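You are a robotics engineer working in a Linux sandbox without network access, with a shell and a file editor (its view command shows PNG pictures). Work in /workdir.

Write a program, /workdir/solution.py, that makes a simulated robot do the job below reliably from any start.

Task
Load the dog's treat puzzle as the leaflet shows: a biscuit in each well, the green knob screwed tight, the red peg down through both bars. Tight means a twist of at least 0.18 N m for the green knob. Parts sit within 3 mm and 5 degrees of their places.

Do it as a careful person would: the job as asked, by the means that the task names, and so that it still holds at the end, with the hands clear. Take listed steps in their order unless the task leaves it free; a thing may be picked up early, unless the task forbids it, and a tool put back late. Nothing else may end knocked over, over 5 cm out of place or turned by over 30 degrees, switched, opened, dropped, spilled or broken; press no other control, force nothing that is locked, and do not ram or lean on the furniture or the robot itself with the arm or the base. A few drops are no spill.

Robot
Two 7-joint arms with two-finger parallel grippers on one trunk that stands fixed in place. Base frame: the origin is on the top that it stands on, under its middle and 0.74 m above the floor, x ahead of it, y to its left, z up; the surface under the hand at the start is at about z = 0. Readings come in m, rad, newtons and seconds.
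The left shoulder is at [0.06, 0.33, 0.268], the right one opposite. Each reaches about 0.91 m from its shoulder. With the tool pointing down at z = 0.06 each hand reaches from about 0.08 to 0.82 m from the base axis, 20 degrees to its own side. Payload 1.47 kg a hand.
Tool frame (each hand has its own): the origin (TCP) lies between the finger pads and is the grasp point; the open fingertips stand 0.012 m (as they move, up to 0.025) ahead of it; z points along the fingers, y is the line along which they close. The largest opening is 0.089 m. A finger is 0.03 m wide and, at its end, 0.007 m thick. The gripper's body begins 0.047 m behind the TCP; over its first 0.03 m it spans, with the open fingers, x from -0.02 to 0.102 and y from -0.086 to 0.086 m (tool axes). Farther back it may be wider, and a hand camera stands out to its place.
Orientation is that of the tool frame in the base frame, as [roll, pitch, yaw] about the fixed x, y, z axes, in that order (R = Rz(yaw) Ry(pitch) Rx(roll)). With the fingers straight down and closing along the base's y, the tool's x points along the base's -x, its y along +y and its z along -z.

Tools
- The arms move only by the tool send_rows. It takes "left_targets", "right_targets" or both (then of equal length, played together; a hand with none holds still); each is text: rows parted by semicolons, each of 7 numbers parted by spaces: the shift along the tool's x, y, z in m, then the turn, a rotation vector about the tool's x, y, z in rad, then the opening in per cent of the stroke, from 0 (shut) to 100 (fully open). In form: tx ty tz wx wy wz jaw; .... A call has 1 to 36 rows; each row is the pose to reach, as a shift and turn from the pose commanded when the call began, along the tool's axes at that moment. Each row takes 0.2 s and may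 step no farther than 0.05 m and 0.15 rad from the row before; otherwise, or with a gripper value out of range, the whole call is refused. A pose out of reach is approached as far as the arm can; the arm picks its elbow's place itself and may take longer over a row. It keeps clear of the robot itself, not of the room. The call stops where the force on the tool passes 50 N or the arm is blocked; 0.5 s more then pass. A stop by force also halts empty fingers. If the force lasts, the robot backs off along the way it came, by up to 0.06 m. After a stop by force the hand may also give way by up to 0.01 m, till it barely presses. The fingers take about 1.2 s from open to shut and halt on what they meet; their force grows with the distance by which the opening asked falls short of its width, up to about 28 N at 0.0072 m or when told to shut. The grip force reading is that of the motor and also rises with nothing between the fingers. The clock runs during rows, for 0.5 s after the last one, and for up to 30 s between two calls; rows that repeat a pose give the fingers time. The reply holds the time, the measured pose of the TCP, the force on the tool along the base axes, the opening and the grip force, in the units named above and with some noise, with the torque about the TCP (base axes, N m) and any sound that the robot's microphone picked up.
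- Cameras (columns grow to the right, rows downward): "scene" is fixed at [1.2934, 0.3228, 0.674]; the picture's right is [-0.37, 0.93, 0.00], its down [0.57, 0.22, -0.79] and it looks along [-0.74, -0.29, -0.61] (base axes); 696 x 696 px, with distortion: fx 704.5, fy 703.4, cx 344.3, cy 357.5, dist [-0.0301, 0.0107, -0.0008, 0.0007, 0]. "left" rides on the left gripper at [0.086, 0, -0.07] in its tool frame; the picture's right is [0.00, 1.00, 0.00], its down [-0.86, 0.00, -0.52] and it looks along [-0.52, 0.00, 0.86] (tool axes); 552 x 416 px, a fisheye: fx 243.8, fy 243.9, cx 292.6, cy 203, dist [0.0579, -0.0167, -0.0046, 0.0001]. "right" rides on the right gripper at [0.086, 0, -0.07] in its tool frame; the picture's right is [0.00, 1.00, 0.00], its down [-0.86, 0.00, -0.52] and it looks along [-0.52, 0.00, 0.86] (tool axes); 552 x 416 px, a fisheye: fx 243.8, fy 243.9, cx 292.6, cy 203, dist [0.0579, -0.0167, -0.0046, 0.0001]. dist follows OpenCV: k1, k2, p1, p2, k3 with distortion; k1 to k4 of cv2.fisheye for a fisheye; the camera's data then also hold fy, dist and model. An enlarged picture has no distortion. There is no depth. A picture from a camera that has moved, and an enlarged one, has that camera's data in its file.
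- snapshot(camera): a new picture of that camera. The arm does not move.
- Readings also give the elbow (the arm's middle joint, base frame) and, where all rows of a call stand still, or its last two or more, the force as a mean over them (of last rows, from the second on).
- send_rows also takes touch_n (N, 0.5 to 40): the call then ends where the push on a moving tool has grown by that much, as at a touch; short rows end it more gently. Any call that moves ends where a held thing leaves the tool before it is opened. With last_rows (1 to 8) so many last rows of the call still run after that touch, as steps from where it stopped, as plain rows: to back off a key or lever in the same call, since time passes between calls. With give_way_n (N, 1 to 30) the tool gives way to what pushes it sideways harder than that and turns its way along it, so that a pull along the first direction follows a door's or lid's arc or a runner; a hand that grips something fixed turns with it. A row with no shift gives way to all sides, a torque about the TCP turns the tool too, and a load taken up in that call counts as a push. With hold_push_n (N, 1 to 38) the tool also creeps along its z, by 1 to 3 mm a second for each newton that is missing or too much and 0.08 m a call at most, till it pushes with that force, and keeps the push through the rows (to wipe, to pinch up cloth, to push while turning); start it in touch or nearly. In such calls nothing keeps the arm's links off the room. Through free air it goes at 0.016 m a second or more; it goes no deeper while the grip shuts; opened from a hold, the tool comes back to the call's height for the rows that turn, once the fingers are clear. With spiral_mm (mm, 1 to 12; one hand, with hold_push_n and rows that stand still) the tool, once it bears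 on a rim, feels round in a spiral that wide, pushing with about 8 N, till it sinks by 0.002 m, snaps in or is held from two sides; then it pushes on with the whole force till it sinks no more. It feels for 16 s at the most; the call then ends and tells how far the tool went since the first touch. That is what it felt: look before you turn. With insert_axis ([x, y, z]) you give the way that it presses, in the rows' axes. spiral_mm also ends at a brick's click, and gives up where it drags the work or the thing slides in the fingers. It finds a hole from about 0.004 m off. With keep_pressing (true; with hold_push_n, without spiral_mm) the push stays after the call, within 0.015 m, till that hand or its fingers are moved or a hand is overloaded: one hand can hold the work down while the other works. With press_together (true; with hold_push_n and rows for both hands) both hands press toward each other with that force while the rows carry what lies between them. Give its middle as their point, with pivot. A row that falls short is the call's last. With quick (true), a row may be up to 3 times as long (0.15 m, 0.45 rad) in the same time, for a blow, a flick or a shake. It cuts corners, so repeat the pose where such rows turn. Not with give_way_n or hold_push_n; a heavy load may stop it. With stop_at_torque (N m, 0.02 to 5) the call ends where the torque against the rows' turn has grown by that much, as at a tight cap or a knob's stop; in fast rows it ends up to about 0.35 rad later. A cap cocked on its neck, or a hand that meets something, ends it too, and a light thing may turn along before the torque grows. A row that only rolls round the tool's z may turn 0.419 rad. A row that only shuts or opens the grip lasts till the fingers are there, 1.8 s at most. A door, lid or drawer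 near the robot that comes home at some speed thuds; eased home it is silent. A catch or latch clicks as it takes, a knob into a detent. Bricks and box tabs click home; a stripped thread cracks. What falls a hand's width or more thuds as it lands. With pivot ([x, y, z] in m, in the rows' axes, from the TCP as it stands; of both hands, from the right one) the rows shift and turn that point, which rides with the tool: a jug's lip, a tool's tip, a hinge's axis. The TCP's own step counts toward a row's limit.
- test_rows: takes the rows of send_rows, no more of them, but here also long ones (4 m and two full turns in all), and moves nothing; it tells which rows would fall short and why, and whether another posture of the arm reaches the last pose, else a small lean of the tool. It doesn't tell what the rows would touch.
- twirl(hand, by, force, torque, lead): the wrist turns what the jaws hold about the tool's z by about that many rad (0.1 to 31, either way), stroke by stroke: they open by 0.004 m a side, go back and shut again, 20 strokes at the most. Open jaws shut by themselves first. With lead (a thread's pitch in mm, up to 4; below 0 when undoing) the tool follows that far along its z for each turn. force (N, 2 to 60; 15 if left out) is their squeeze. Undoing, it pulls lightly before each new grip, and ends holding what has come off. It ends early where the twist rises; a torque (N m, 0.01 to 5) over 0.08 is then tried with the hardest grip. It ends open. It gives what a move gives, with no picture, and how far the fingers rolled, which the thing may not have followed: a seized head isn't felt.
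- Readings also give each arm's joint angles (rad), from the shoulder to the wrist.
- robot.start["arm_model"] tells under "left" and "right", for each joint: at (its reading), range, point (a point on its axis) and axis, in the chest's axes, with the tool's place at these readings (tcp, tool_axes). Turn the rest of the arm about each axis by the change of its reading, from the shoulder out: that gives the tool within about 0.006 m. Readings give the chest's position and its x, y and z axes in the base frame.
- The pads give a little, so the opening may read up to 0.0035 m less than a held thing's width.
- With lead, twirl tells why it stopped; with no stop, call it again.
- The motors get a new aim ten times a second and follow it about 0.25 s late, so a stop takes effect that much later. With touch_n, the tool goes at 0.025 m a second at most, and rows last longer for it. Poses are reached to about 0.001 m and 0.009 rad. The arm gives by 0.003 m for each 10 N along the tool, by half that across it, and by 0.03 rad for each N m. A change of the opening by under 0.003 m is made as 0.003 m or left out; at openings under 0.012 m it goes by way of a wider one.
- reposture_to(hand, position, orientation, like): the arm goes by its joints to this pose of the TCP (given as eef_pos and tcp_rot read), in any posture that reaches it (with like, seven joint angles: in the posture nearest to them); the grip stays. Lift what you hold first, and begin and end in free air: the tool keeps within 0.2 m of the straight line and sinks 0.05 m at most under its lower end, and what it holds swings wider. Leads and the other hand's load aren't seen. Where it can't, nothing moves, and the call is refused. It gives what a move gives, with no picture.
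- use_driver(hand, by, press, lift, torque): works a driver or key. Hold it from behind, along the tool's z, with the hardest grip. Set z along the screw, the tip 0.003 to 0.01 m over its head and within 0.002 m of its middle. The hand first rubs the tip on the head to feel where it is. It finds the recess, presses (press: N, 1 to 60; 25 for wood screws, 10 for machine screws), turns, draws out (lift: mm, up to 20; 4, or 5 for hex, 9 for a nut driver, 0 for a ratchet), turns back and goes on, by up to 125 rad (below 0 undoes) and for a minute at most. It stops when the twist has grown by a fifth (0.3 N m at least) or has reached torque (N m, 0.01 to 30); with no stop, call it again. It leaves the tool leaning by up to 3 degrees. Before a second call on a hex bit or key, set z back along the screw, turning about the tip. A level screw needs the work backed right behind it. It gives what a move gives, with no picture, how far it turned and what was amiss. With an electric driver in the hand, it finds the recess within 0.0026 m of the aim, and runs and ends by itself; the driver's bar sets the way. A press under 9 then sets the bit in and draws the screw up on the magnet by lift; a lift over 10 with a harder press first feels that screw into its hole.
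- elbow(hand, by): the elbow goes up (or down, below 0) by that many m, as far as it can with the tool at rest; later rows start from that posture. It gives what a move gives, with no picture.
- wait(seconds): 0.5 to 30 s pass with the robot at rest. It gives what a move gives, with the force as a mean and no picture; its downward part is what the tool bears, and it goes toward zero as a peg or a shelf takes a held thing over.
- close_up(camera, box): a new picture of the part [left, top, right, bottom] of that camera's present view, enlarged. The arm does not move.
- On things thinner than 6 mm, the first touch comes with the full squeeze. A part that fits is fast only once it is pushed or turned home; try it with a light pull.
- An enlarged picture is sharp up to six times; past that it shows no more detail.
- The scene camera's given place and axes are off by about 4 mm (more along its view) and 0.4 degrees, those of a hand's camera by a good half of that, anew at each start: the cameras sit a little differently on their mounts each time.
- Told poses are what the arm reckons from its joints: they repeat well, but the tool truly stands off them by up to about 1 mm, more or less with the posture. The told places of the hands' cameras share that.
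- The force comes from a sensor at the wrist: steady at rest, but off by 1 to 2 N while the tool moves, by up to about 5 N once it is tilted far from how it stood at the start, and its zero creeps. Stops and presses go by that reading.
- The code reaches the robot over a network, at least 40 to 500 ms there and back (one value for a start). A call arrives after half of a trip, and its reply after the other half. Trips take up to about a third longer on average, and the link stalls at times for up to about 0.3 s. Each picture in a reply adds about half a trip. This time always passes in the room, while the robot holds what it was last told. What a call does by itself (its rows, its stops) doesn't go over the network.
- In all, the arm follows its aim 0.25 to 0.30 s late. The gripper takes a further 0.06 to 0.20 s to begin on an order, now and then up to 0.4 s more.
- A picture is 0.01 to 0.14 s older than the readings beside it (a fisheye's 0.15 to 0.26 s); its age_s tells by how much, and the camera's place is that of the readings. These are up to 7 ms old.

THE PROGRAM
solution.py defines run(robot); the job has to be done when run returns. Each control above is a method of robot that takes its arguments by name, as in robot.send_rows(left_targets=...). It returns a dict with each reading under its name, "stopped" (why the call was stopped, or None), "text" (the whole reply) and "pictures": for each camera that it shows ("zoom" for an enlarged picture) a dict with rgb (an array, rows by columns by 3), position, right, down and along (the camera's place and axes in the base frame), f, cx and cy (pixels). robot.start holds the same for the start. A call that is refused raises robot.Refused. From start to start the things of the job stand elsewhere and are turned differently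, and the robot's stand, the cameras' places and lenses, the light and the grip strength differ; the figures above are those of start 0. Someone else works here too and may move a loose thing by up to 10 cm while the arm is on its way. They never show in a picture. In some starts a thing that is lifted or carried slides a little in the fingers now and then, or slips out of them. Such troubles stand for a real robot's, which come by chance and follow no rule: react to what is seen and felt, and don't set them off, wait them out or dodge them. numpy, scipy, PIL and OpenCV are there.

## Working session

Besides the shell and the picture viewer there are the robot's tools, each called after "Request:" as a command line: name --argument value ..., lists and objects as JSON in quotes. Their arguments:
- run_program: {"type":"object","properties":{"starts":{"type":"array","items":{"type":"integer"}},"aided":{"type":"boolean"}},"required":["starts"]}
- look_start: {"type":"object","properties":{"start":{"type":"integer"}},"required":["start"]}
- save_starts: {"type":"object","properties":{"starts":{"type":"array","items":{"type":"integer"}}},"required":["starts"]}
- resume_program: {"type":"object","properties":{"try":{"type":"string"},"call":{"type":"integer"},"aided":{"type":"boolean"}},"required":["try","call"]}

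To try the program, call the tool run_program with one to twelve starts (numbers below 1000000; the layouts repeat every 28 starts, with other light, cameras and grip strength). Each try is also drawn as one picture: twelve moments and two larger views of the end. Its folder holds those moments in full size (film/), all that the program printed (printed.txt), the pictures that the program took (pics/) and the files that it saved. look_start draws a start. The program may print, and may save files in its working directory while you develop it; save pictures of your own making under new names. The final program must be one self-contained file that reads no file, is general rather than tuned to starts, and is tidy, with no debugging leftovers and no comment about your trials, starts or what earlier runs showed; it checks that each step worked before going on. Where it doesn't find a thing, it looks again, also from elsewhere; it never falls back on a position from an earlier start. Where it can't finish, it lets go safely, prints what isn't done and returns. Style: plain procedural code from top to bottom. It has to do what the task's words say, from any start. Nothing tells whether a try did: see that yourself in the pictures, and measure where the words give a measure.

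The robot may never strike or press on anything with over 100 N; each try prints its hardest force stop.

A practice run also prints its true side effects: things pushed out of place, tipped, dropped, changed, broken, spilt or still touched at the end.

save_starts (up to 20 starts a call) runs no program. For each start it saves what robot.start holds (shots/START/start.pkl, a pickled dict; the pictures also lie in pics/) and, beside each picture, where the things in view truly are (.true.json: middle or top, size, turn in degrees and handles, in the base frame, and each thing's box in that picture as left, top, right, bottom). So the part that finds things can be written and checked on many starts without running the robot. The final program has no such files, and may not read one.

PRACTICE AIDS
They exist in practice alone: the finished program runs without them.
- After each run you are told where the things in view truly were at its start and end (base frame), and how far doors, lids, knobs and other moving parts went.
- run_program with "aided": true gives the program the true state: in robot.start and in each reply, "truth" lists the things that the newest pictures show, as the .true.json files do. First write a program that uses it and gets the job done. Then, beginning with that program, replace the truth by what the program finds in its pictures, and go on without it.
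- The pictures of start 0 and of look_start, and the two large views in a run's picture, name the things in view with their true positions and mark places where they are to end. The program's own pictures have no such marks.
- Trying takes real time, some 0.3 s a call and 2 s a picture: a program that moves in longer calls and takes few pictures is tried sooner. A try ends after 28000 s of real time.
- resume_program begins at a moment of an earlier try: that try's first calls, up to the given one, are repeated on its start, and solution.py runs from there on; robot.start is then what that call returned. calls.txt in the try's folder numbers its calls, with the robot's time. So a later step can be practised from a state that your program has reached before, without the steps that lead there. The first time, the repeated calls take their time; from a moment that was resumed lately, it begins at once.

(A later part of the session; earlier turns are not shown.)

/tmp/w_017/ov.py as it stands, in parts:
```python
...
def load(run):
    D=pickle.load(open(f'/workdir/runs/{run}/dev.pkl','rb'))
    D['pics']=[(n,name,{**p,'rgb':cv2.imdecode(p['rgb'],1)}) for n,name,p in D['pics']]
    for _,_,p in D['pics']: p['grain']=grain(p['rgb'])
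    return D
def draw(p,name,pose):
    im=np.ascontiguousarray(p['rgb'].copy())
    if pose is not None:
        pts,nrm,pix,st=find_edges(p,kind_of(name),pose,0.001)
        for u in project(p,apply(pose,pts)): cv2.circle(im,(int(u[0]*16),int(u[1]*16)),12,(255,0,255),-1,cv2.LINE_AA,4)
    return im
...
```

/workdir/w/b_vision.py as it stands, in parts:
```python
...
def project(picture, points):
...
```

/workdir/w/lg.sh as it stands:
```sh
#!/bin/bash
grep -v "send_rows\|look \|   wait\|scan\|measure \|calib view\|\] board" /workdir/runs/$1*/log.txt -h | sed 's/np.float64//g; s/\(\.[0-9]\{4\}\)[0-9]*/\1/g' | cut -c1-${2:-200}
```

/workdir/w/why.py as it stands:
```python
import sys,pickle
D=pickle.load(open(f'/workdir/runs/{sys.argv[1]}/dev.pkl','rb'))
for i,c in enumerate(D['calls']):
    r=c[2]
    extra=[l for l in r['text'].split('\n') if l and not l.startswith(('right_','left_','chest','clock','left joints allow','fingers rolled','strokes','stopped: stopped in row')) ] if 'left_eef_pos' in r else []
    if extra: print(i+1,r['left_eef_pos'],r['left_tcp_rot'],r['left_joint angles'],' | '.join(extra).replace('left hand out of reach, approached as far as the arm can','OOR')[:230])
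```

```bash
cd /workdir; for d in runs/022*; do echo == $d; grep "TRUTH\|TROUBLE\|GOT\|locate\|fetch\|plain\|Error\|held" $d/log.txt | grep -v "send_rows\|measure" | sed 's/np.float64//g; s/\(\.[0-9]\{3\}\)[0-9]*/\1/g; s/ swung.*//' | cut -c1-140; done
```

```text
== runs/022_start13
[51] locate knob 0.309,-0.036,0.031 y-0.3 t0.7 0.873
[64] TRUTH knob [([0.673, 0.223, 0.013], 180)]
[72] locate knob 0.672,0.222,0.000 y-0.3 t1.4 0.795
[72] fetch knob ((0.016), '0.672,0.234,0.031 y90.0 t34.4', 0.048, (0.048))
[81] held knob 0.695 slid [-0.24  0.5   0.  ]
[95] locate knob 0.565,0.243,0.000 y-0.3 t1.3 0.719
[95] fetch knob ((0.016), '0.577,0.243,0.031 y-0.0 t34.4', 0.048, (0.058))
[104] held knob 0.761 slid [ 0.48  0.4  -0.52]
[118] locate knob 0.561,0.241,0.000 y-0.3 t0.9 0.780
[118] fetch knob ((0.016), '0.573,0.241,0.031 y-0.0 t34.4', 0.048, (0.060))
[127] held knob 0.768 slid [0.31 0.12 0.05]
[141] locate knob 0.563,0.238,0.000 y-0.3 t1.6 0.711
[141] fetch knob ((0.016), '0.576,0.238,0.031 y-0.0 t34.4', 0.048, (0.057))
[150] held knob 0.750 slid [ 0.49  0.21 -0.23]
[164] locate knob 0.562,0.235,0.000 y-0.3 t0.7 0.795
[164] fetch knob ((0.016), '0.574,0.235,0.031 y-0.0 t34.4', 0.048, (0.057))
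[173] held knob 0.756 slid [-0.2  0.2  0.2]
[187] locate knob 0.565,0.240,0.000 y-0.3 t1.4 0.757
[187] fetch knob ((0.016), '0.572,0.231,0.030 y-50.0 t34.4', 0.048, (0.007))
[196] held knob 0.773 slid [-0.11 -0.27  0.28]
[204] TROUBLE the fingers cannot get at the knob
[211] locate biscuit 1 0.670,0.151,0.013 y-8.0 t0.6 0.831
[222] held biscuit 1 0.538 slid [ 2.62 -0.07 -2.73]
[222] held biscuit 1 0.999 slid [-0.74 -0.02  3.21]
[235] locate biscuit 1 0.563,0.239,0.038 y-0.1 t0.2 0.808
[242] GOT biscuit 1
[244] held biscuit 1 0.807 slid [ 0.09  0.16 -0.31]
[252] TRUTH biscuit 1 [([0.55, 0.24, 0.032], 0), ([0.173, -0.047, 0.007], 0), ([0.144, 0.116, 0.007], 0), ([0.37, 0.02, 0.013], 0)]
== runs/022_start20
[50] locate knob 0.345,-0.040,0.032 y-0.3 t0.9 0.875
[63] TRUTH knob [([0.687, 0.22, 0.013], 180)]
[71] locate knob 0.686,0.220,0.000 y-0.3 t0.4 0.848
[71] fetch knob ((0.016), '0.692,0.230,0.031 y60.0 t34.4', 0.048, (0.075))
[80] held knob 0.731 slid [0.09 0.17 0.07]
[93] locate knob 0.286,0.055,0.024 y-179.8 t87.6 0.558
[93] fetch knob ((0.001), '0.288,0.055,0.041 y0.4 t34.4', 0.048, (0.023))
[102] held knob 0.723 slid [ 0.42 -0.04  3.55]
[115] locate knob 0.278,0.056,0.006 y-0.3 t1.1 0.840
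[115] fetch knob ((0.016), '0.289,0.057,0.037 y-0.0 t34.4', 0.048, (0.020))
[124] held knob 0.731 slid [-0.44  0.02  0.71]
[137] locate knob 0.286,0.058,0.024 y0.2 t88.7 0.534
[137] fetch knob ((0.002), '0.283,0.058,0.044 y0.4 t22.9', 0.048, (0.023))
[146] held knob 0.743 slid [-0.44 -0.04  2.32]
[159] locate knob 0.275,0.058,0.007 y-0.3 t1.2 0.780
[159] fetch knob ((0.016), '0.287,0.058,0.038 y-0.0 t34.4', 0.048, (0.019))
[168] held knob 0.739 slid [-0.36  0.03  0.34]
[181] locate knob 0.281,0.053,0.023 y159.3 t89.6 0.605
[181] fetch knob ((0.002), '0.278,0.054,0.043 y-22.4 t22.9', 0.048, (0.027))
[190] held knob 0.731 slid [ 1.1  -1.29 -1.64]
[195] TROUBLE the fingers cannot get at the knob
[203] locate biscuit 1 0.370,0.019,0.020 y-29.8 t0.7 0.816
[231] plain 0.492,-0.091,0.031 y67.4 t55.8 0.505
[238] plain 0.615,0.156,0.011 y-0.0 t0.9 0.944
[244] locate biscuit 1 0.614,0.157,0.000 y0.0 t3.4 0.777
[244] fetch biscuit 1 ((0.016), '0.610,0.162,0.031 y130.0 t34.4', 0.04, (0.008))
[253] held biscuit 1 0.950 slid [-0.22  0.53  0.92]
[267] locate biscuit 1 0.564,0.239,0.000 y0.0 t1.1 1.000
[267] fetch biscuit 1 ((0.016), '0.571,0.239,0.032 y-0.0 t34.4', 0.04, (0.056))
[276] held biscuit 1 0.980 slid [ 0.09 -0.03 -0.24]
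[290] locate biscuit 1 0.565,0.240,0.000 y0.0 t1.2 1.000
[290] fetch biscuit 1 ((0.016), '0.572,0.240,0.031 y-0.0 t34.4', 0.04, (0.056))
[299] held biscuit 1 0.980 slid [ 0.29  0.08 -0.1 ]
[313] locate biscuit 1 0.564,0.239,0.000 y0.0 t3.0 0.847
[313] fetch biscuit 1 ((0.016), '0.560,0.244,0.031 y130.0 t34.4', 0.04, (0.093))
[322] held biscuit 1 0.949 slid [0.1  0.71 0.49]
[336] locate biscuit 1 0.566,0.239,0.000 y0.0 t1.4 1.000
[336] fetch biscuit 1 ((0.016), '0.573,0.239,0.031 y-0.0 t34.4', 0.04, (0.056))
[345] held biscuit 1 0.980 slid [-0.1   0.11 -0.84]
[359] locate biscuit 1 0.565,0.241,0.000 y0.0 t0.7 1.000
[359] fetch biscuit 1 ((0.016), '0.572,0.241,0.031 y-0.0 t34.4', 0.04, (0.057))
[368] held biscuit 1 0.980 slid [ 0.41 -0.16 -0.18]
[376] TROUBLE the fingers cannot get at the biscuit
== runs/022_start22
[46] locate knob 0.344,-0.039,0.031 y-0.3 t0.5 0.908
[59] TRUTH knob [([0.7, 0.219, 0.017], 90)]
[67] locate knob 0.686,0.221,0.017 y-9.4 t89.9 0.828
[67] fetch knob ((0.003), '0.679,0.222,0.029 y-9.3 t57.3', 0.048, (0.067))
[76] held knob 0.942 slid [-0.4   0.05 -0.34]
[90] locate knob 0.560,0.240,0.026 y-0.3 t1.0 0.841
[97] GOT knob
[99] held knob 0.957 slid [-0.37 -0.67  0.8 ]
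[108] TRUTH knob [([0.551, 0.241, 0.013], 0)]
[114] locate biscuit 1 0.369,0.080,0.019 y-30.2 t0.7 0.831
[127] TRUTH biscuit 1 [([0.702, 0.246, 0.012], 97), ([0.169, -0.118, 0.007], 0), ([0.237, 0.046, 0.013], 0), ([0.37, 0.02, 0.013], 0)]
[151] plain 0.493,-0.099,0.030 y-40.1 t23.2 0.498
[158] plain 0.705,0.248,0.007 y-143.0 t43.6 0.508
[159] plain 0.621,0.375,0.019 y114.2 t68.6 0.598
[160] plain 0.692,0.091,0.013 y-22.3 t57.5 0.336
[163] plain 0.709,-0.056,0.025 y90.1 t57.4 0.625
[164] plain 0.725,-0.001,0.020 y178.5 t86.0 0.402
[165] plain 0.718,0.019,0.030 y-125.6 t56.2 0.382
[166] plain 0.721,0.053,0.027 y-94.5 t88.6 0.431
[167] plain 0.521,-0.001,0.060 y-36.0 t31.2 0.847
[173] locate biscuit 1 0.514,-0.000,0.053 y49.8 t6.4 0.494
[182] locate biscuit 1 0.513,-0.000,0.052 y-130.0 t4.5 0.439
[214] plain 0.491,-0.090,0.016 y-67.3 t63.5 0.514
[217] plain 0.722,-0.059,0.021 y22.5 t62.1 0.376
[218] plain 0.727,0.024,0.021 y-2.0 t79.5 0.445
[219] plain 0.718,0.001,0.026 y120.1 t32.6 0.372
[220] plain 0.729,0.057,0.024 y-2.0 t79.4 0.489
[221] plain 0.522,-0.002,0.061 y-36.0 t30.7 0.791
[227] locate biscuit 1 0.522,-0.002,0.061 y-36.0 t30.7 0.000
[253] plain 0.487,-0.097,0.027 y179.8 t64.9 0.543
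[260] plain 0.705,0.248,0.008 y-143.1 t43.6 0.504
[261] plain 0.623,0.370,0.027 y113.7 t66.5 0.536
[262] plain 0.694,0.089,0.020 y90.0 t60.3 0.363
[265] plain 0.711,-0.062,0.016 y108.4 t38.5 0.585
[266] plain 0.712,0.019,0.023 y-171.1 t84.0 0.317
[267] plain 0.664,0.057,0.041 y90.2 t57.9 0.523
[268] plain 0.666,-0.005,0.084 y79.6 t22.9 0.875
[274] locate biscuit 1 0.667,-0.007,0.031 y119.2 t26.7 0.608
[274] fetch biscuit 1 ((0.023), '0.667,-0.004,0.064 y-90.1 t0.0', 0.04, (0.002))
[281] TROUBLE the fingers miss the biscuit
== runs/022_start23
[45] locate knob 0.277,0.024,0.031 y-0.3 t0.5 0.798
[58] TRUTH knob []
[66] locate knob 0.671,0.217,0.000 y-0.3 t0.8 0.795
[66] fetch knob ((0.016), '0.677,0.228,0.031 y60.0 t34.4', 0.048, (0.097))
[75] held knob 0.646 slid [ 2.31  0.11 -1.54]
[75] held knob 0.646 slid [ 2.31  0.11 -1.54]
[88] locate knob 0.263,0.061,0.024 y-174.1 t86.5 0.659
[88] fetch knob ((0.002), '0.266,0.061,0.043 y-177.7 t22.9', 0.048, (0.023))
[98] held knob 0.897 slid [0.58 0.38 0.28]
[109] locate knob 0.277,0.056,0.031 y-0.3 t0.6 0.734
[116] GOT knob
[118] held knob 0.991 slid [-0.65  0.63  0.38]
[124] TRUTH knob [([0.279, 0.062, 0.019], 0)]
[130] locate biscuit 1 0.370,0.019,0.019 y-30.7 t0.8 0.795
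[141] held biscuit 1 0.974 slid [-0.74  0.82  0.11]
[152] locate biscuit 1 0.349,-0.010,0.019 y9.1 t0.7 0.823
[159] GOT biscuit 1
[161] held biscuit 1 0.848 slid [ 0.16  0.98 -0.22]
[167] TRUTH biscuit 1 [([0.286, -0.197, 0.007], 0), ([0.144, -0.137, 0.007], 0), ([0.358, -0.181, 0.007], 0), ([0.348, -0.008, 0.013], 0)]
== runs/022_start24
[41] locate knob 0.345,-0.040,0.031 y-0.3 t0.8 0.922
[54] TRUTH knob [([0.699, 0.224, 0.017], 90)]
[62] locate knob 0.687,0.221,0.017 y9.8 t89.9 0.810
[62] fetch knob ((0.003), '0.680,0.219,0.029 y10.1 t57.3', 0.048, (0.057))
[71] held knob 0.949 slid [ 0.18 -0.08 -0.04]
[85] locate knob 0.558,0.242,0.025 y-0.3 t0.7 0.805
[92] GOT knob
[94] held knob 1.000 slid [ 0.12 -0.11  0.44]
[103] TRUTH knob [([0.55, 0.24, 0.013], 0)]
[109] locate biscuit 1 0.370,0.019,0.019 y-29.9 t0.5 0.816
[122] TRUTH biscuit 1 [([0.154, 0.109, 0.007], 0), ([0.171, -0.046, 0.007], 0), ([0.264, 0.088, 0.013], 0), ([0.703, 0.235, 0.012], 97)]
[144] plain 0.446,-0.080,0.018 y-0.4 t67.2 0.333
[149] plain 0.710,0.224,0.020 y-22.5 t60.7 0.585
[150] plain 0.507,-0.018,0.067 y159.4 t17.4 0.677
[156] locate biscuit 1 0.507,-0.018,0.067 y159.4 t17.4 0.000
[178] plain 0.449,-0.081,0.011 y-0.1 t61.2 0.442
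[186] plain 0.512,-0.022,0.065 y-40.0 t31.7 0.828
[192] locate biscuit 1 0.512,-0.022,0.065 y-40.0 t31.7 0.000
[214] plain 0.459,-0.080,0.019 y-179.0 t86.0 0.305
[219] plain 0.710,0.221,0.023 y-22.9 t64.2 0.588
[220] plain 0.512,-0.022,0.067 y-40.0 t31.8 0.842
[226] locate biscuit 1 0.512,-0.022,0.067 y-40.0 t31.8 0.000
[248] plain 0.460,-0.079,0.016 y179.8 t85.8 0.396
[253] plain 0.699,0.226,0.015 y0.3 t62.3 0.543
[254] plain 0.512,-0.022,0.066 y-40.0 t32.1 0.840
[260] locate biscuit 1 0.512,-0.022,0.066 y-40.0 t32.1 0.000
[260] TROUBLE cannot find the biscuit
== runs/022_start27
[43] locate knob 0.291,-0.063,0.031 y-0.3 t1.0 0.883
[57] TRUTH knob [([0.686, 0.206, 0.013], 180)]
[67] locate knob 0.688,0.207,0.000 y-0.3 t0.9 0.840
[67] fetch knob ((0.016), '0.694,0.217,0.031 y60.0 t34.4', 0.048, (0.071))
[76] held knob 0.584 slid [ 0.93  0.3  -0.16]
[76] held knob 0.672 slid [-0.03  0.4   0.03]
[90] locate knob 0.557,0.238,0.000 y-0.3 t0.9 0.811
[90] fetch knob ((0.016), '0.569,0.238,0.031 y-0.0 t34.4', 0.048, (0.063))
[99] held knob 0.640 slid [ 0.83  0.26 -0.18]
[99] held knob 0.651 slid [-0.22  0.41  0.22]
[113] locate knob 0.559,0.242,0.000 y-0.3 t0.7 0.784
[113] fetch knob ((0.016), '0.570,0.242,0.031 y-0.0 t34.4', 0.048, (0.065))
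[122] held knob 0.646 slid [0.85 0.17 0.27]
[122] held knob 0.760 slid [ 1.77  0.11 -0.  ]
[136] locate knob 0.563,0.243,0.000 y-0.3 t1.0 0.794
[136] fetch knob ((0.016), '0.575,0.243,0.031 y-0.0 t34.4', 0.048, (0.067))
[145] held knob 0.637 slid [0.17 0.34 0.24]
[145] held knob 0.672 slid [0.31 0.15 0.06]
[159] locate knob 0.560,0.243,-0.000 y-0.3 t0.9 0.766
[159] fetch knob ((0.016), '0.572,0.243,0.030 y-0.0 t34.4', 0.048, (0.066))
[168] held knob 0.637 slid [ 1.09 -0.07 -0.31]
[168] held knob 0.736 slid [ 1.54  0.07 -0.1 ]
[182] locate knob 0.555,0.239,0.000 y-0.3 t1.0 0.818
[182] fetch knob ((0.016), '0.567,0.239,0.031 y-0.0 t34.4', 0.048, (0.063))
[191] held knob 0.635 slid [ 0.48 -0.   -0.1 ]
[191] held knob 0.646 slid [-0.33  0.31  0.08]
[199] TROUBLE the fingers cannot get at the knob
[206] locate biscuit 1 0.371,0.019,0.019 y-30.2 t0.8 0.831
[215] TROUBLE it found no way there; nothing moved
[218] held biscuit 1 1.000 slid [ 0.06  0.25 -0.03]
[229] locate biscuit 1 0.333,0.048,0.019 y-1.1 t0.8 0.816
[236] GOT biscuit 1
[238] held biscuit 1 0.886 slid [ 0.67  0.11 -0.64]
[244] TRUTH biscuit 1 []
```

```bash
cd /workdir; cat > /tmp/k.py <<'E'
import sys; sys.argv=['x']; exec(open('/workdir/w/ov.py').read().split("if __name__")[0])
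O=[]
def crop(im,p,c,r=0.03):
    u=project(p,np.array(c)); k=int(r*p['f']/np.linalg.norm(p['frame'][:3,3]-c)); im=cv2.copyMakeBorder(im,300,300,300,300,0)
    return cv2.resize(im[int(u[1])+300-k:int(u[1])+300+k,int(u[0])+300-k:int(u[0])+300+k],(300,300),interpolation=cv2.INTER_CUBIC)
D=load('022_start20')
for n,name,p in D['pics']:
    if n in(90,93,134,137):
        F=[f for f in D['fits'] if f[1]==name and n<=f[0]<=n+3][0][2]; O.append(crop(draw(p,name,F),p,F[:3,3]))
for run,ns,c in(('022_start22',(158,260),[0.702,0.246,0.012]),('022_start24',(149,253),[0.703,0.235,0.012])):
    D=load(run)
    for n,name,p in D['pics']:
        if n in ns: F=[f for f in D['fits'] if f[0]==n][0][2]; O.append(crop(draw(p,'plain biscuit',F),p,c))
print(len(O))
cv2.imwrite('/workdir/w/m.png',np.vstack([np.hstack(O[:4]),np.hstack(O[4:8])])[...,::-1])
E
python3 /tmp/k.py; python3 w/why.py 022_start13 | grep -i "block" | cut -c1-300;  python3 w/why.py 022_start23 | grep -i "block" | cut -c1-300
```

```text
8
219 [0.6789, 0.2353, 0.122] [1.275, -1.531, 1.908] [0.782, 1.145, -0.571, 2.072, 0.508, -1.319, 0.485] the left wrist leant on something, up to 23 N | stops so far: 1 | stopped in row 19 (left hand): the arm was blocked; the commanded pose is now the measured one
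138 [0.6676, 0.2312, 0.1315] [1.38, -1.513, 1.482] [-0.023, 0.977, 0.119, 2.105, -0.236, -1.497, -0.024] the left forearm leant on something, up to 65 N | stops so far: 1 | stopped in row 20 (left hand): the arm was blocked; the commanded pose is now the measured one
```

View /workdir/w/m.png

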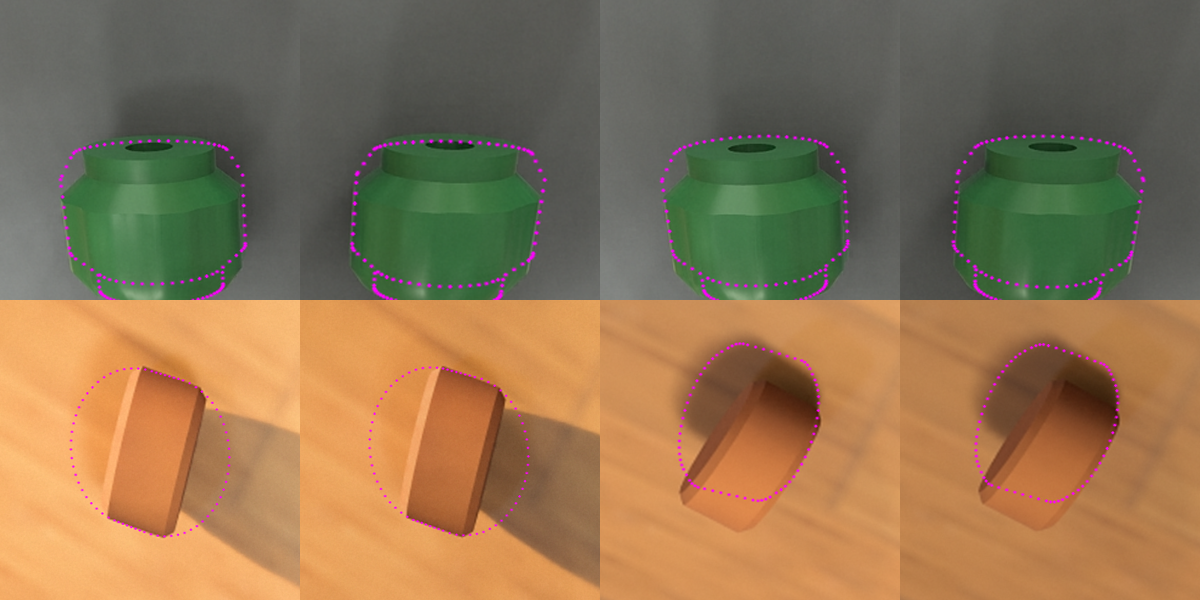

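```bash
cd /workdir; ls; ls w; wc -l w/[a-f]_*.py; cat w/build.sh; cat w/a_head.py
```

```text
__pycache__
pics
runs
shots
solution.py
start0
w
a_head.py
b_vision.py
build.sh
c_motion.py
d_look.py
dev.py
e_hand.py
f_steps.py
geo.py
lay.py
lg.sh
lib0.py
m.png
m2.png
mont.py
ov.py
p1.py
res.py
slips.py
sub.py
t1.py
t10.py
t11.py
t12.py
t2.py
t3.py
t4.py
t5.py
t6.py
t7.py
t8.py
t9.py
v0.py
why.py
x1.py
x2.py
x3.npy
x3.py
x4.py
x5.py
x6.py
x7.py
xr.py
  261 w/a_head.py
  192 w/b_vision.py
  183 w/c_motion.py
  253 w/d_look.py
  223 w/e_hand.py
  226 w/f_steps.py
 1338 total
#!/bin/bash
cd /workdir
if [ "$1" = final ]; then
  cat w/a_head.py w/b_vision.py w/c_motion.py w/d_look.py w/e_hand.py w/f_steps.py | grep -v '^ *dbg(' > solution.py
else
  cat w/a_head.py w/b_vision.py w/c_motion.py w/d_look.py w/e_hand.py w/f_steps.py $1 w/dev.py > solution.py
fi
python3 -m py_compile solution.py && wc -l solution.py
"""Load the dog's treat puzzle with the left arm, guided by its hand camera.

Poses are 4 x 4 matrices in the robot's base frame; lengths are in metres.
The z axis of a part points up when it is in place, and the x axis of the
puzzle's base and of its bars points to the peg hole.
"""
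from functools import lru_cache

import cv2
import numpy as np
from scipy.ndimage import gaussian_filter, gaussian_filter1d, maximum_filter
from scipy.optimize import least_squares
from scipy.spatial.transform import Rotation

# The parts. A part's origin is the middle of its top face; the peg's is the middle of its head.
BASE_SIZE = (0.24, 0.18, 0.038)
STUD_HEIGHT = 0.046
WELL_X, WELL_RADIUS, WELL_DEPTH = 0.078, 0.016, 0.015
HOLE_X, HOLE_RADIUS, PIVOT_RADIUS = 0.046, 0.00535, 0.0066
BAR_LENGTH = 0.21
WIDTH = {"blue bar": 0.046, "yellow bar": 0.046, "biscuit": 0.026, "knob": 0.034, "peg": 0.02}
HEIGHT = {"blue bar": 0.02, "yellow bar": 0.012, "biscuit": 0.013, "knob": 0.025, "peg": 0.022}
SHAFT_WIDTH, SHAFT_LENGTH = 0.0091, 0.044
THREAD_PITCH, KNOB_TORQUE = 1.25, 0.3
BARS = ("blue bar", "yellow bar")
BISCUITS = ("biscuit 1", "biscuit 2", "biscuit 3", "biscuit 4")

# The board for the small parts with the peg's holder, the longer tray for the bars, and the leaflet's sloping panel.
BOARD_WIDTH, BOARD_TOP, RIM_TOP = 0.2, 0.006, 0.009
HOLDER_PLACE, HOLDER_WIDTH = (0.05, 0.055), 0.028
TRAY_LENGTH = 0.25
LEAFLET_WIDTH, LEAFLET_LENGTH, LEAFLET_SLOPE = 0.42, 0.3, np.pi / 3

# The robot.
SHOULDER = np.array([0.06, 0.33, 0.268])
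STROKE = 0.0888
LEAST_LEAN, MOST_LEAN = -0.6, 1.0
HOVER = 0.045

# The robot's readings, aim, camera and grip; the poses of the things, as they were last seen.
state = {}
seen = {}


class Trouble(Exception):
    """A step did not go as planned."""


def kind_of(name):
    return name.rstrip(" 1234")


# ---------------------------------------------------------------- poses

def frame(position, axes=np.eye(3)):
    pose = np.eye(4)
    pose[:3, :3], pose[:3, 3] = axes, position
    return pose


def shift(x=0.0, y=0.0, z=0.0):
    return frame([x, y, z])


def turn(x=0.0, y=0.0, z=0.0):
    return frame([0, 0, 0], Rotation.from_rotvec([x, y, z]).as_matrix())


def nudge(values):
    return shift(*values[:3]) @ turn(*values[3:6])


def inverse(pose):
    return np.linalg.inv(pose)


def apply(pose, points):
    return np.asarray(points, float) @ pose[:3, :3].T + pose[:3, 3]


def heading(pose):
    return np.arctan2(pose[1, 0], pose[0, 0])


def tilt(pose):
    return np.arccos(np.clip(abs(pose[2, 2]), 0, 1))


def wrap(angle):
    return (angle + np.pi) % (2 * np.pi) - np.pi


def apart(first, second):
    return np.linalg.norm(first[:3, 3] - second[:3, 3])


def turn_between(first, second):
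    return Rotation.from_matrix(first[:3, :3].T @ second[:3, :3]).as_rotvec()


def hand_pose(position, yaw, lean=0.0):
    """Fingers down and the camera's side toward yaw; a positive lean tips the fingers that way."""
    return frame(position) @ turn(z=yaw) @ turn(x=np.pi) @ turn(y=lean)


# ---------------------------------------------------------------- shapes

def block(pose, size, rounding=0.0):
    """A box, with its edges along z rounded; full rounding makes it a cylinder."""
    return pose, np.array(size) / 2, rounding


def cylinder(pose, width, low, high):
    return block(pose @ shift(z=(low + high) / 2), [width, width, high - low], width / 2)


def distance(points, blocks):
    """Signed distance from each point to the nearest of the blocks."""
    nearest = np.full(np.shape(points)[:-1], 1.0)
    for pose, half, rounding in blocks:
        over = np.abs(apply(inverse(pose), points)) - half + [rounding, rounding, 0]
        flat = np.linalg.norm(np.maximum(over[..., :2], 0), axis=-1) + np.minimum(over[..., :2].max(-1), 0) - rounding
        high = over[..., 2]
        nearest = np.minimum(nearest, np.hypot(np.maximum(flat, 0), np.maximum(high, 0)) + np.minimum(np.maximum(flat, high), 0))
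    return nearest


def fingertip(gap):
    """How far the fingertips stand ahead of the TCP; the fingers swing on links."""
    return np.sqrt(0.055 ** 2 - (gap / 2 - 0.0089) ** 2) - 0.030


def hand_blocks(gap):
    tip, inner = fingertip(gap), gap / 2
    blocks = [block(shift(z=-0.101), [0.06, 0.104, 0.108]), block(shift(-0.043, 0, -0.1), [0.026, 0.04, 0.04]),
              block(shift(0.091, 0, -0.083), [0.036, 0.028, 0.036]), block(shift(0.056, 0, -0.11), [0.05, 0.012, 0.036]),
              cylinder(np.eye(4), 0.09, -0.3, -0.15)]
    for side in (-1, 1):
        blocks += [block(shift(0, side * (inner + 0.00375), tip - 0.02), [0.032, 0.0075, 0.04]),
                   block(shift(0, side * (inner + 0.011), tip - 0.024), [0.016, 0.007, 0.032]),
                   block(shift(0, side * (inner + 0.01), tip - 0.058), [0.028, 0.018, 0.036]),
                   block(shift(0, side * (inner + 0.027), tip - 0.067) @ turn(x=-side * 0.75), [0.014, 0.056, 0.018])]
    return blocks


def solids(name):
    """The room that a thing takes up, as blocks about its origin."""
    kind, middle = kind_of(name), np.eye(4)
    if kind == "base":
        return [block(shift(z=-BASE_SIZE[2] / 2), BASE_SIZE), cylinder(middle, 0.01, 0, STUD_HEIGHT)]
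    if kind in BARS:
        return [block(shift(z=-HEIGHT[kind] / 2), [BAR_LENGTH, WIDTH[kind], HEIGHT[kind]])]
    if kind == "peg":
        neck = -HEIGHT[kind] / 2
        return [cylinder(middle, WIDTH[kind], neck, -neck), cylinder(middle, SHAFT_WIDTH, neck - SHAFT_LENGTH, neck)]
    if kind == "board":
        rims = [block(turn(z=quarter * np.pi / 2) @ shift(BOARD_WIDTH / 2 - 0.003, 0, -RIM_TOP / 2), [0.006, BOARD_WIDTH, RIM_TOP])
                for quarter in range(4)]
        return rims + [block(shift(*HOLDER_PLACE, HOLDER_WIDTH / 2 - RIM_TOP), [HOLDER_WIDTH] * 3)]
    if kind == "leaflet":
        panel = turn(x=-LEAFLET_SLOPE) @ shift(y=-LEAFLET_LENGTH / 2)
        return [block(panel, [LEAFLET_WIDTH + 0.008, LEAFLET_LENGTH + 0.008, 0.012]),
                block(shift(0, -0.096, -0.003), [LEAFLET_WIDTH + 0.006, 0.196, 0.006])]
    return [cylinder(middle, WIDTH[kind], -HEIGHT[kind], 0)]


def placed(pose, blocks):
    return [(pose @ place, half, rounding) for place, half, rounding in blocks]


def skin(blocks):
    """Points all over the blocks' faces."""
    points = []
    for pose, half, rounding in blocks:
        spacing = np.clip(np.sort(half)[1] / 3, 0.003, 0.012)
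        grid = np.stack(np.meshgrid(*[np.linspace(-h, h, int(2 * h / spacing) + 2) for h in half]), -1).reshape(-1, 3)
        depth = distance(grid, [(np.eye(4), half, rounding)])
        points.append(apply(pose, grid[(depth < 1e-6) & (depth > (-spacing if rounding else -1e-6))]))
    return np.vstack(points)


def box_corners(size, middle=(0, 0, 0)):
    return np.array([[x, y, z] for x in (-0.5, 0.5) for y in (-0.5, 0.5) for z in (-0.5, 0.5)]) * size + middle


def ring(radius, z=0.0, x=0.0, y=0.0, radius_y=None, count=24):
    angles = np.linspace(0, 2 * np.pi, count, endpoint=False)
    return np.column_stack([x + radius * np.cos(angles), y + (radius_y or radius) * np.sin(angles), np.full(count, z)])


def resample(corners, count):
    """Evenly spaced points along a closed polygon."""
    loop = np.vstack([corners, corners[:1]])
    way = np.r_[0, np.cumsum(np.linalg.norm(np.diff(loop, axis=0), axis=1))]
    return np.column_stack([np.interp(np.linspace(0, way[-1], count, endpoint=False), way, column) for column in loop.T])


def rectangle(length, width):
    return resample(np.array([[-1, -1, 0], [1, -1, 0], [1, 1, 0], [-1, 1, 0]]) * [length / 2, width / 2, 0], 120)


def lathe(profile):
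    return np.vstack([ring(radius, z, count=48) for radius, z in profile])


def outlines(kind):
    """What the camera sees of a thing: its convex bodies as point sets, the upper first, and the closed curves on its top or bottom."""
    wells = [ring(WELL_RADIUS, x=side * WELL_X, count=36) for side in (-1, 1)]
    peg_hole = ring(HOLE_RADIUS, x=HOLE_X)
    if kind == "base":
        paws = []
        for x in (-0.0701, 0.0701):
            paws.append(ring(0.01045, x=x, y=-0.0669, radius_y=0.0094))
            paws += [ring(0.00445, x=x + dx, y=y, radius_y=0.0056, count=12)
                     for dx, y in ((-0.0152, -0.055), (-0.00565, -0.0462), (0.00565, -0.0462), (0.0152, -0.055))]
        return [box_corners(BASE_SIZE, [0, 0, -BASE_SIZE[2] / 2])], paws + wells + [peg_hole]
    if kind in BARS:
        body = box_corners([BAR_LENGTH, WIDTH[kind], HEIGHT[kind]], [0, 0, -HEIGHT[kind] / 2])
        return [body], [rectangle(BAR_LENGTH, WIDTH[kind])[::2], ring(PIVOT_RADIUS), peg_hole] + (wells if kind == "blue bar" else [])
    if kind in ("biscuit", "plain biscuit"):
        body = lathe([(0.0115, 0), (0.013, -0.0015), (0.013, -0.0115), (0.0115, -0.013)])
        dots = [ring(0.0011, x=x, y=y, count=10) for x, y, _ in [*ring(0.007, count=6), (0, 0, 0)]]
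        return [body], dots if kind == "biscuit" else []
    if kind == "sunk biscuit":
        return [], [ring(0.013, -0.0015, count=48)]
    if kind == "knob":
        grip = lathe([(0.014, 0), (0.0167, -0.0042), (0.0167, -0.0172), (0.012, -0.0212)])
        collar = lathe([(0.012, -0.0212), (0.012, -0.025)])
        return [grip, collar], [ring(0.014, count=48), ring(0.012, -0.025, count=36), ring(0.004, -0.025)]
    if kind == "peg":
        head = lathe([(0.004, 0.011), (0.01, 0.0065), (0.01, -0.0098), (0.0085, -0.0113)])
        return [head, lathe([(SHAFT_WIDTH / 2, -0.012), (SHAFT_WIDTH / 2, -0.052), (0.0028, -0.055)])], []
    if kind == "board":
        holder = box_corners([HOLDER_WIDTH, HOLDER_WIDTH, HOLDER_WIDTH - BOARD_TOP], [*HOLDER_PLACE, 0.008])
        return [holder, box_corners([BOARD_WIDTH, BOARD_WIDTH, RIM_TOP], [0, 0, -RIM_TOP / 2])], []
    return [apply(turn(x=-LEAFLET_SLOPE), box_corners([LEAFLET_WIDTH, LEAFLET_LENGTH, 0.002], [0, -LEAFLET_LENGTH / 2, 0]))], []


def pattern(kind):
    """How a thing is picked out in a picture: flat curves, what fills them, the chart's cell, the curves' margin, their period."""
    if kind == "base":
        return outlines(kind)[1][:10], "marks", 0.002, 0.003, 2 * np.pi
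    if kind in BARS:
        return [rectangle(BAR_LENGTH, WIDTH[kind])], kind.split()[0], 0.002, 0.005, np.pi
    if kind == "biscuit":
        return outlines(kind)[1], "dots", 0.0005, 0.001, np.pi / 3
    if kind == "plain biscuit":
        return [ring(0.0135)], "brown", 0.001, 0.004, 0.01
    if kind == "knob":
        return [ring(0.0175)], "green", 0.001, 0.005, 0.01
    if kind == "thread hole":
        return [ring(0.004)], "hole", 0.0005, 0.0015, 0.01
    if kind == "peg":
        return [ring(0.0115)], "red", 0.001, 0.005, 0.01
    if kind == "board":
        return [rectangle(BOARD_WIDTH, BOARD_WIDTH)], "grey", 0.002, 0.006, np.pi / 2
    if kind == "tray":
        return [rectangle(TRAY_LENGTH, BOARD_WIDTH)], "grey", 0.002, 0.006, np.pi
    return [np.linspace([LEAFLET_WIDTH / 2, 0, 0], [-LEAFLET_WIDTH / 2, 0, 0], 100)], "grey", 0.003, 0.006, 2 * np.pi
```

```bash
cd /workdir; cat w/b_vision.py
```

```text
# ---------------------------------------------------------------- pictures

def told_frame(picture):
    return frame(picture["position"], np.column_stack([picture["right"], picture["down"], picture["along"]]))


def project(picture, points):
    x, y, z = np.moveaxis(apply(inverse(picture["frame"]), points), -1, 0)
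    if picture.get("model") == "fisheye":
        radius = np.maximum(np.hypot(x, y), 1e-9)
        angle = np.arctan2(radius, z)
        scale = angle * np.polyval([*picture["dist"][::-1], 1], angle ** 2) / radius
    else:
        scale = 1 / np.maximum(z, 1e-3)
    return np.stack([picture["cx"] + picture["f"] * x * scale, picture["cy"] + picture["f"] * y * scale], -1)


def sample(picture, pixels):
    """The colours at a grid of pixels, and which of these lie inside the picture."""
    height, width = picture["rgb"].shape[:2]
    pixels = np.clip(pixels, -9, 9999).astype(np.float32)
    colours = cv2.remap(picture["rgb"].astype(np.float32), pixels[..., 0], pixels[..., 1], cv2.INTER_LINEAR,
                        borderMode=cv2.BORDER_REPLICATE)
    return colours, ((pixels >= 0) & (pixels <= [width - 1, height - 1])).all(-1)


def ramp(values, low, high):
    return np.clip((values - low) / (high - low), 0, 1)


def darkness(colours, size):
    """How much darker than their surroundings the spots of up to that many pixels are."""
    grey = cv2.GaussianBlur(colours[..., 0], (0, 0), 0.7) + 5
    return 1 - grey / cv2.morphologyEx(grey, cv2.MORPH_CLOSE, np.ones((int(size) | 1,) * 2, np.uint8))


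def likeness(colours, surface, cell):
    """From 0 to 1, how much each place of a picture looks like that kind of surface."""
    if surface == "marks":
        return ramp(darkness(colours, 0.04 / cell), 0.1, 0.3)
    if surface == "dots":
        return ramp(darkness(colours, 0.004 / cell), 0.03, 0.2)
    if surface == "hole":
        return ramp(darkness(colours[..., 1:], 0.012 / cell), 0.25, 0.6)
    red, green, blue = np.moveaxis(np.log(colours + 8), -1, 0)
    if surface == "brown":
        return 3 * ramp(red - green, 0.25, 0.85)
    if surface == "blue":
        return ramp(blue - red, 0.3, 0.55) * ramp(blue - green, 0.05, 0.15)
    if surface == "yellow":
        return ramp((green - blue) - 2 * (red - green), 0.15, 0.4) * ramp(red - green, -0.25, -0.1)
    if surface == "green":
        return ramp(green - np.maximum(red, blue), 0.1, 0.3)
    if surface == "red":
        return ramp((red - green) - (green - blue), 0.35, 0.7)
    return ramp(red - blue, 0.5, 0.3)


def grain(rgb):
    """The slope that a picture's colours have where there is no edge."""
    slopes = gaussian_filter(np.sqrt(rgb.astype(np.float32)), (0.7, 1, 0), order=(0, 1, 0))
    return max(np.median(np.linalg.norm(slopes, axis=2)), 0.02)


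def visible(picture, places, blocks):
    """Which of the places the picture shows, with none of the blocks in front of them."""
    eye = picture["frame"][:3, 3]
    rays = places[:, None] + (eye - places)[:, None] * (np.linspace(0.12, 0.9, 40) ** 2)[None, :, None]
    return sample(picture, project(picture, places)[None])[1][0] & (distance(rays, blocks).min(1) > 0.0005)


def match(picture, kind, plane, half):
    """Slide and turn a thing's pattern over a plane of the picture; the good places as (score, pose), best first.

    The score is the likeness just inside the pattern's curves less that just outside them.
    """
    curves, surface, cell, margin, period = pattern(kind)
    points = np.vstack(curves)
    along = np.vstack([np.roll(curve, -1, 0) - np.roll(curve, 1, 0) for curve in curves])
    outward = np.cross(along, [0, 0, margin]) / np.linalg.norm(along, axis=1)[:, None]
    radius = np.linalg.norm(points, axis=1).max() + margin
    size = int(radius / cell) + 2
    steps = np.arange(-half - radius, half + radius, cell)
    grid = np.stack([*np.meshgrid(steps, steps), np.zeros((len(steps),) * 2)], -1)
    colours, inside = sample(picture, project(picture, apply(plane, grid)))
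    chart = cv2.GaussianBlur((likeness(colours, surface, cell) * inside).astype(np.float32), (0, 0), margin / cell / 2)
    best, best_yaw = np.full(chart.shape, -1.0), np.zeros(chart.shape)
    for yaw in np.arange(-period / 2, period / 2, 1.2 * margin / radius):
        kernel = np.zeros((2 * size + 1,) * 2, np.float32)
        for side in (-1, 1):
            columns, rows, _ = np.rint(apply(turn(z=yaw), points + side * outward) / cell + size).astype(int).T
            np.add.at(kernel, (rows, columns), -side / len(points))
        score = cv2.filter2D(chart, -1, kernel, borderType=cv2.BORDER_CONSTANT)
        best_yaw[score > best] = yaw
        best = np.maximum(best, score)
    peaks = np.argwhere((best == maximum_filter(best, int(0.036 / cell))) & (best > 0.3) & (np.abs(grid).max(-1) < half))
    places = [(best[r, c], plane @ shift(steps[c], steps[r]) @ turn(z=best_yaw[r, c])) for r, c in peaks]
    places = [place for place in places if visible(picture, apply(place[1], points[::4]), picture["screens"]).mean() > 0.6]
    return sorted(places, key=lambda place: -place[0])


def find_edges(picture, kind, pose, reach):
    """The edges in the picture within reach of the thing's visible outline.

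    Gives the outline's points on the thing, their normals and the edges in pixels, and the edges' strength.
    """
    bodies, curves = outlines(kind)
    eye = picture["frame"][:3, 3]
    facing = pose[:3, 2] @ (eye - pose[:3, 3]) / apart(picture["frame"], pose)
    curves = [curve for curve in curves if (facing if curve[0, 2] > -0.01 else -facing) > 0.3 or not bodies]
    for body in bodies:
        hull = cv2.convexHull(project(picture, apply(pose, body)).astype(np.float32), returnPoints=False)
        curves.append(resample(body[hull[:, 0]], 72))
    points = np.vstack(curves)
    along = np.vstack([np.roll(curve, -1, 0) - np.roll(curve, 1, 0) for curve in curves])
    places = apply(pose, points)
    pixels = project(picture, places)
    tangents = project(picture, apply(pose, points + 0.01 * along)) - pixels
    normals = tangents[:, ::-1] * [1, -1] / (np.linalg.norm(tangents, axis=1)[:, None] + 1e-12)
    offsets = np.linspace(-1, 1, 33) * max(2.5, reach * picture["f"] / np.linalg.norm(places - eye, axis=1).mean())
    colours, _ = sample(picture, pixels[:, None] + offsets[None, :, None] * normals[:, None])
    step = offsets[1] - offsets[0]
    slope = np.linalg.norm(gaussian_filter1d(np.sqrt(colours), max(1.0, 1.0 / step), axis=1, order=1), axis=2) / step
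    peak = (slope[:, 1:-1] * (1 - 0.5 * np.linspace(-1, 1, 31) ** 2)).argmax(1) + 1
    before, strength, after = (slope[np.arange(len(points)), peak + k] for k in (-1, 0, 1))
    offset = offsets[peak] + step * np.clip((before - after) / np.minimum(2 * (before - 2 * strength + after), -1e-9), -1, 1)
    keep = visible(picture, places, picture["cover"])
    if len(bodies) > 1:
        upper = pixels[-144:-72].astype(np.float32)
        keep[-72:] &= [cv2.pointPolygonTest(upper, pixel, True) < -1 for pixel in pixels[-72:].tolist()]
    return points[keep], normals[keep], (pixels + offset[:, None] * normals)[keep], strength[keep] / picture["grain"]


def edge_errors(picture, pose, edges):
    """How many pixels each edge lies off its outline."""
    points, normals, pixels, _ = edges
    return ((project(picture, apply(pose, points)) - pixels) * normals).sum(1)


def pixel_size(picture, pose):
    return apart(pose, picture["frame"]) / picture["f"]


def agreement(pictures, kind, pose, slack=0.0004):
    """The share of the thing's visible outline that lies on an edge, in the picture where it is least; the knob is fluted."""
    shares, slack = [], max(slack, 0.0008) if kind == "knob" else slack
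    for picture in pictures:
        size = pixel_size(picture, pose)
        edges = find_edges(picture, kind, pose, 2.5 * max(slack, size))
        good = (np.abs(edge_errors(picture, pose, edges)) < max(slack / size, 1)) * ramp(edges[3], 2, 4)
        shares.append(good.sum() / max(len(good), 30))
    return min(shares)


def fit(pictures, kind, guess, doubt, reach=0.003, axes=None):
    """Fit a thing's outline to the edges of the pictures; doubt is the leeway along and about its own axes, or those given."""
    doubt, values = np.array(doubt) + 1e-7, np.zeros(6)
    pivot = guess if axes is None else frame(guess[:3, 3], axes[:3, :3])

    def moved(values):
        return pivot @ nudge(values * doubt) @ inverse(pivot) @ guess

    for reach in np.geomspace(reach, 0.0006, 4):
        edges = [find_edges(picture, kind, moved(values), reach) for picture in pictures]
        weights = np.concatenate([ramp(found[3], 1.5, 5) for found in edges])

        def errors(trial):
            pose = moved(trial)
            off = [edge_errors(picture, pose, found) * pixel_size(picture, pose) for picture, found in zip(pictures, edges)]
            return np.r_[np.arcsinh(np.concatenate(off) / reach * 8) * weights, trial]

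        values = least_squares(errors, values, loss="soft_l1", max_nfev=15).x
    return moved(values)


def best_fit(pictures, kind, guesses, doubt, reach=0.003, axes=None):
    """The best of the fits from the likeliest guesses, and its agreement."""
    guesses = sorted(guesses, key=lambda guess: -agreement(pictures, kind, guess, reach / 2))[:4]
    fits = [fit(pictures, kind, guess, doubt, reach, axes) for guess in guesses]
    return max(((pose, agreement(pictures, kind, pose)) for pose in fits), key=lambda found: found[1])


def tumbled_fit(pictures, kind, middle, height):
    """The best fit of a round part that may lie any way up near that middle, and its agreement."""
    for reach in (0.005, 0.002):
        guesses = [frame(middle) @ turn(z=yaw) @ turn(y=tip) @ shift(z=height / 2) for tip in np.linspace(0, np.pi, 7)
                   for yaw in np.linspace(0, 2 * np.pi, 1 + int(18 * np.sin(tip)), endpoint=False)]
        pose, share = best_fit(pictures, kind, guesses, [0.003, 0.003, 0.003, 0.2, 0.2, 0], reach)
        middle = apply(pose, [0, 0, -height / 2])
    return pose, share
```

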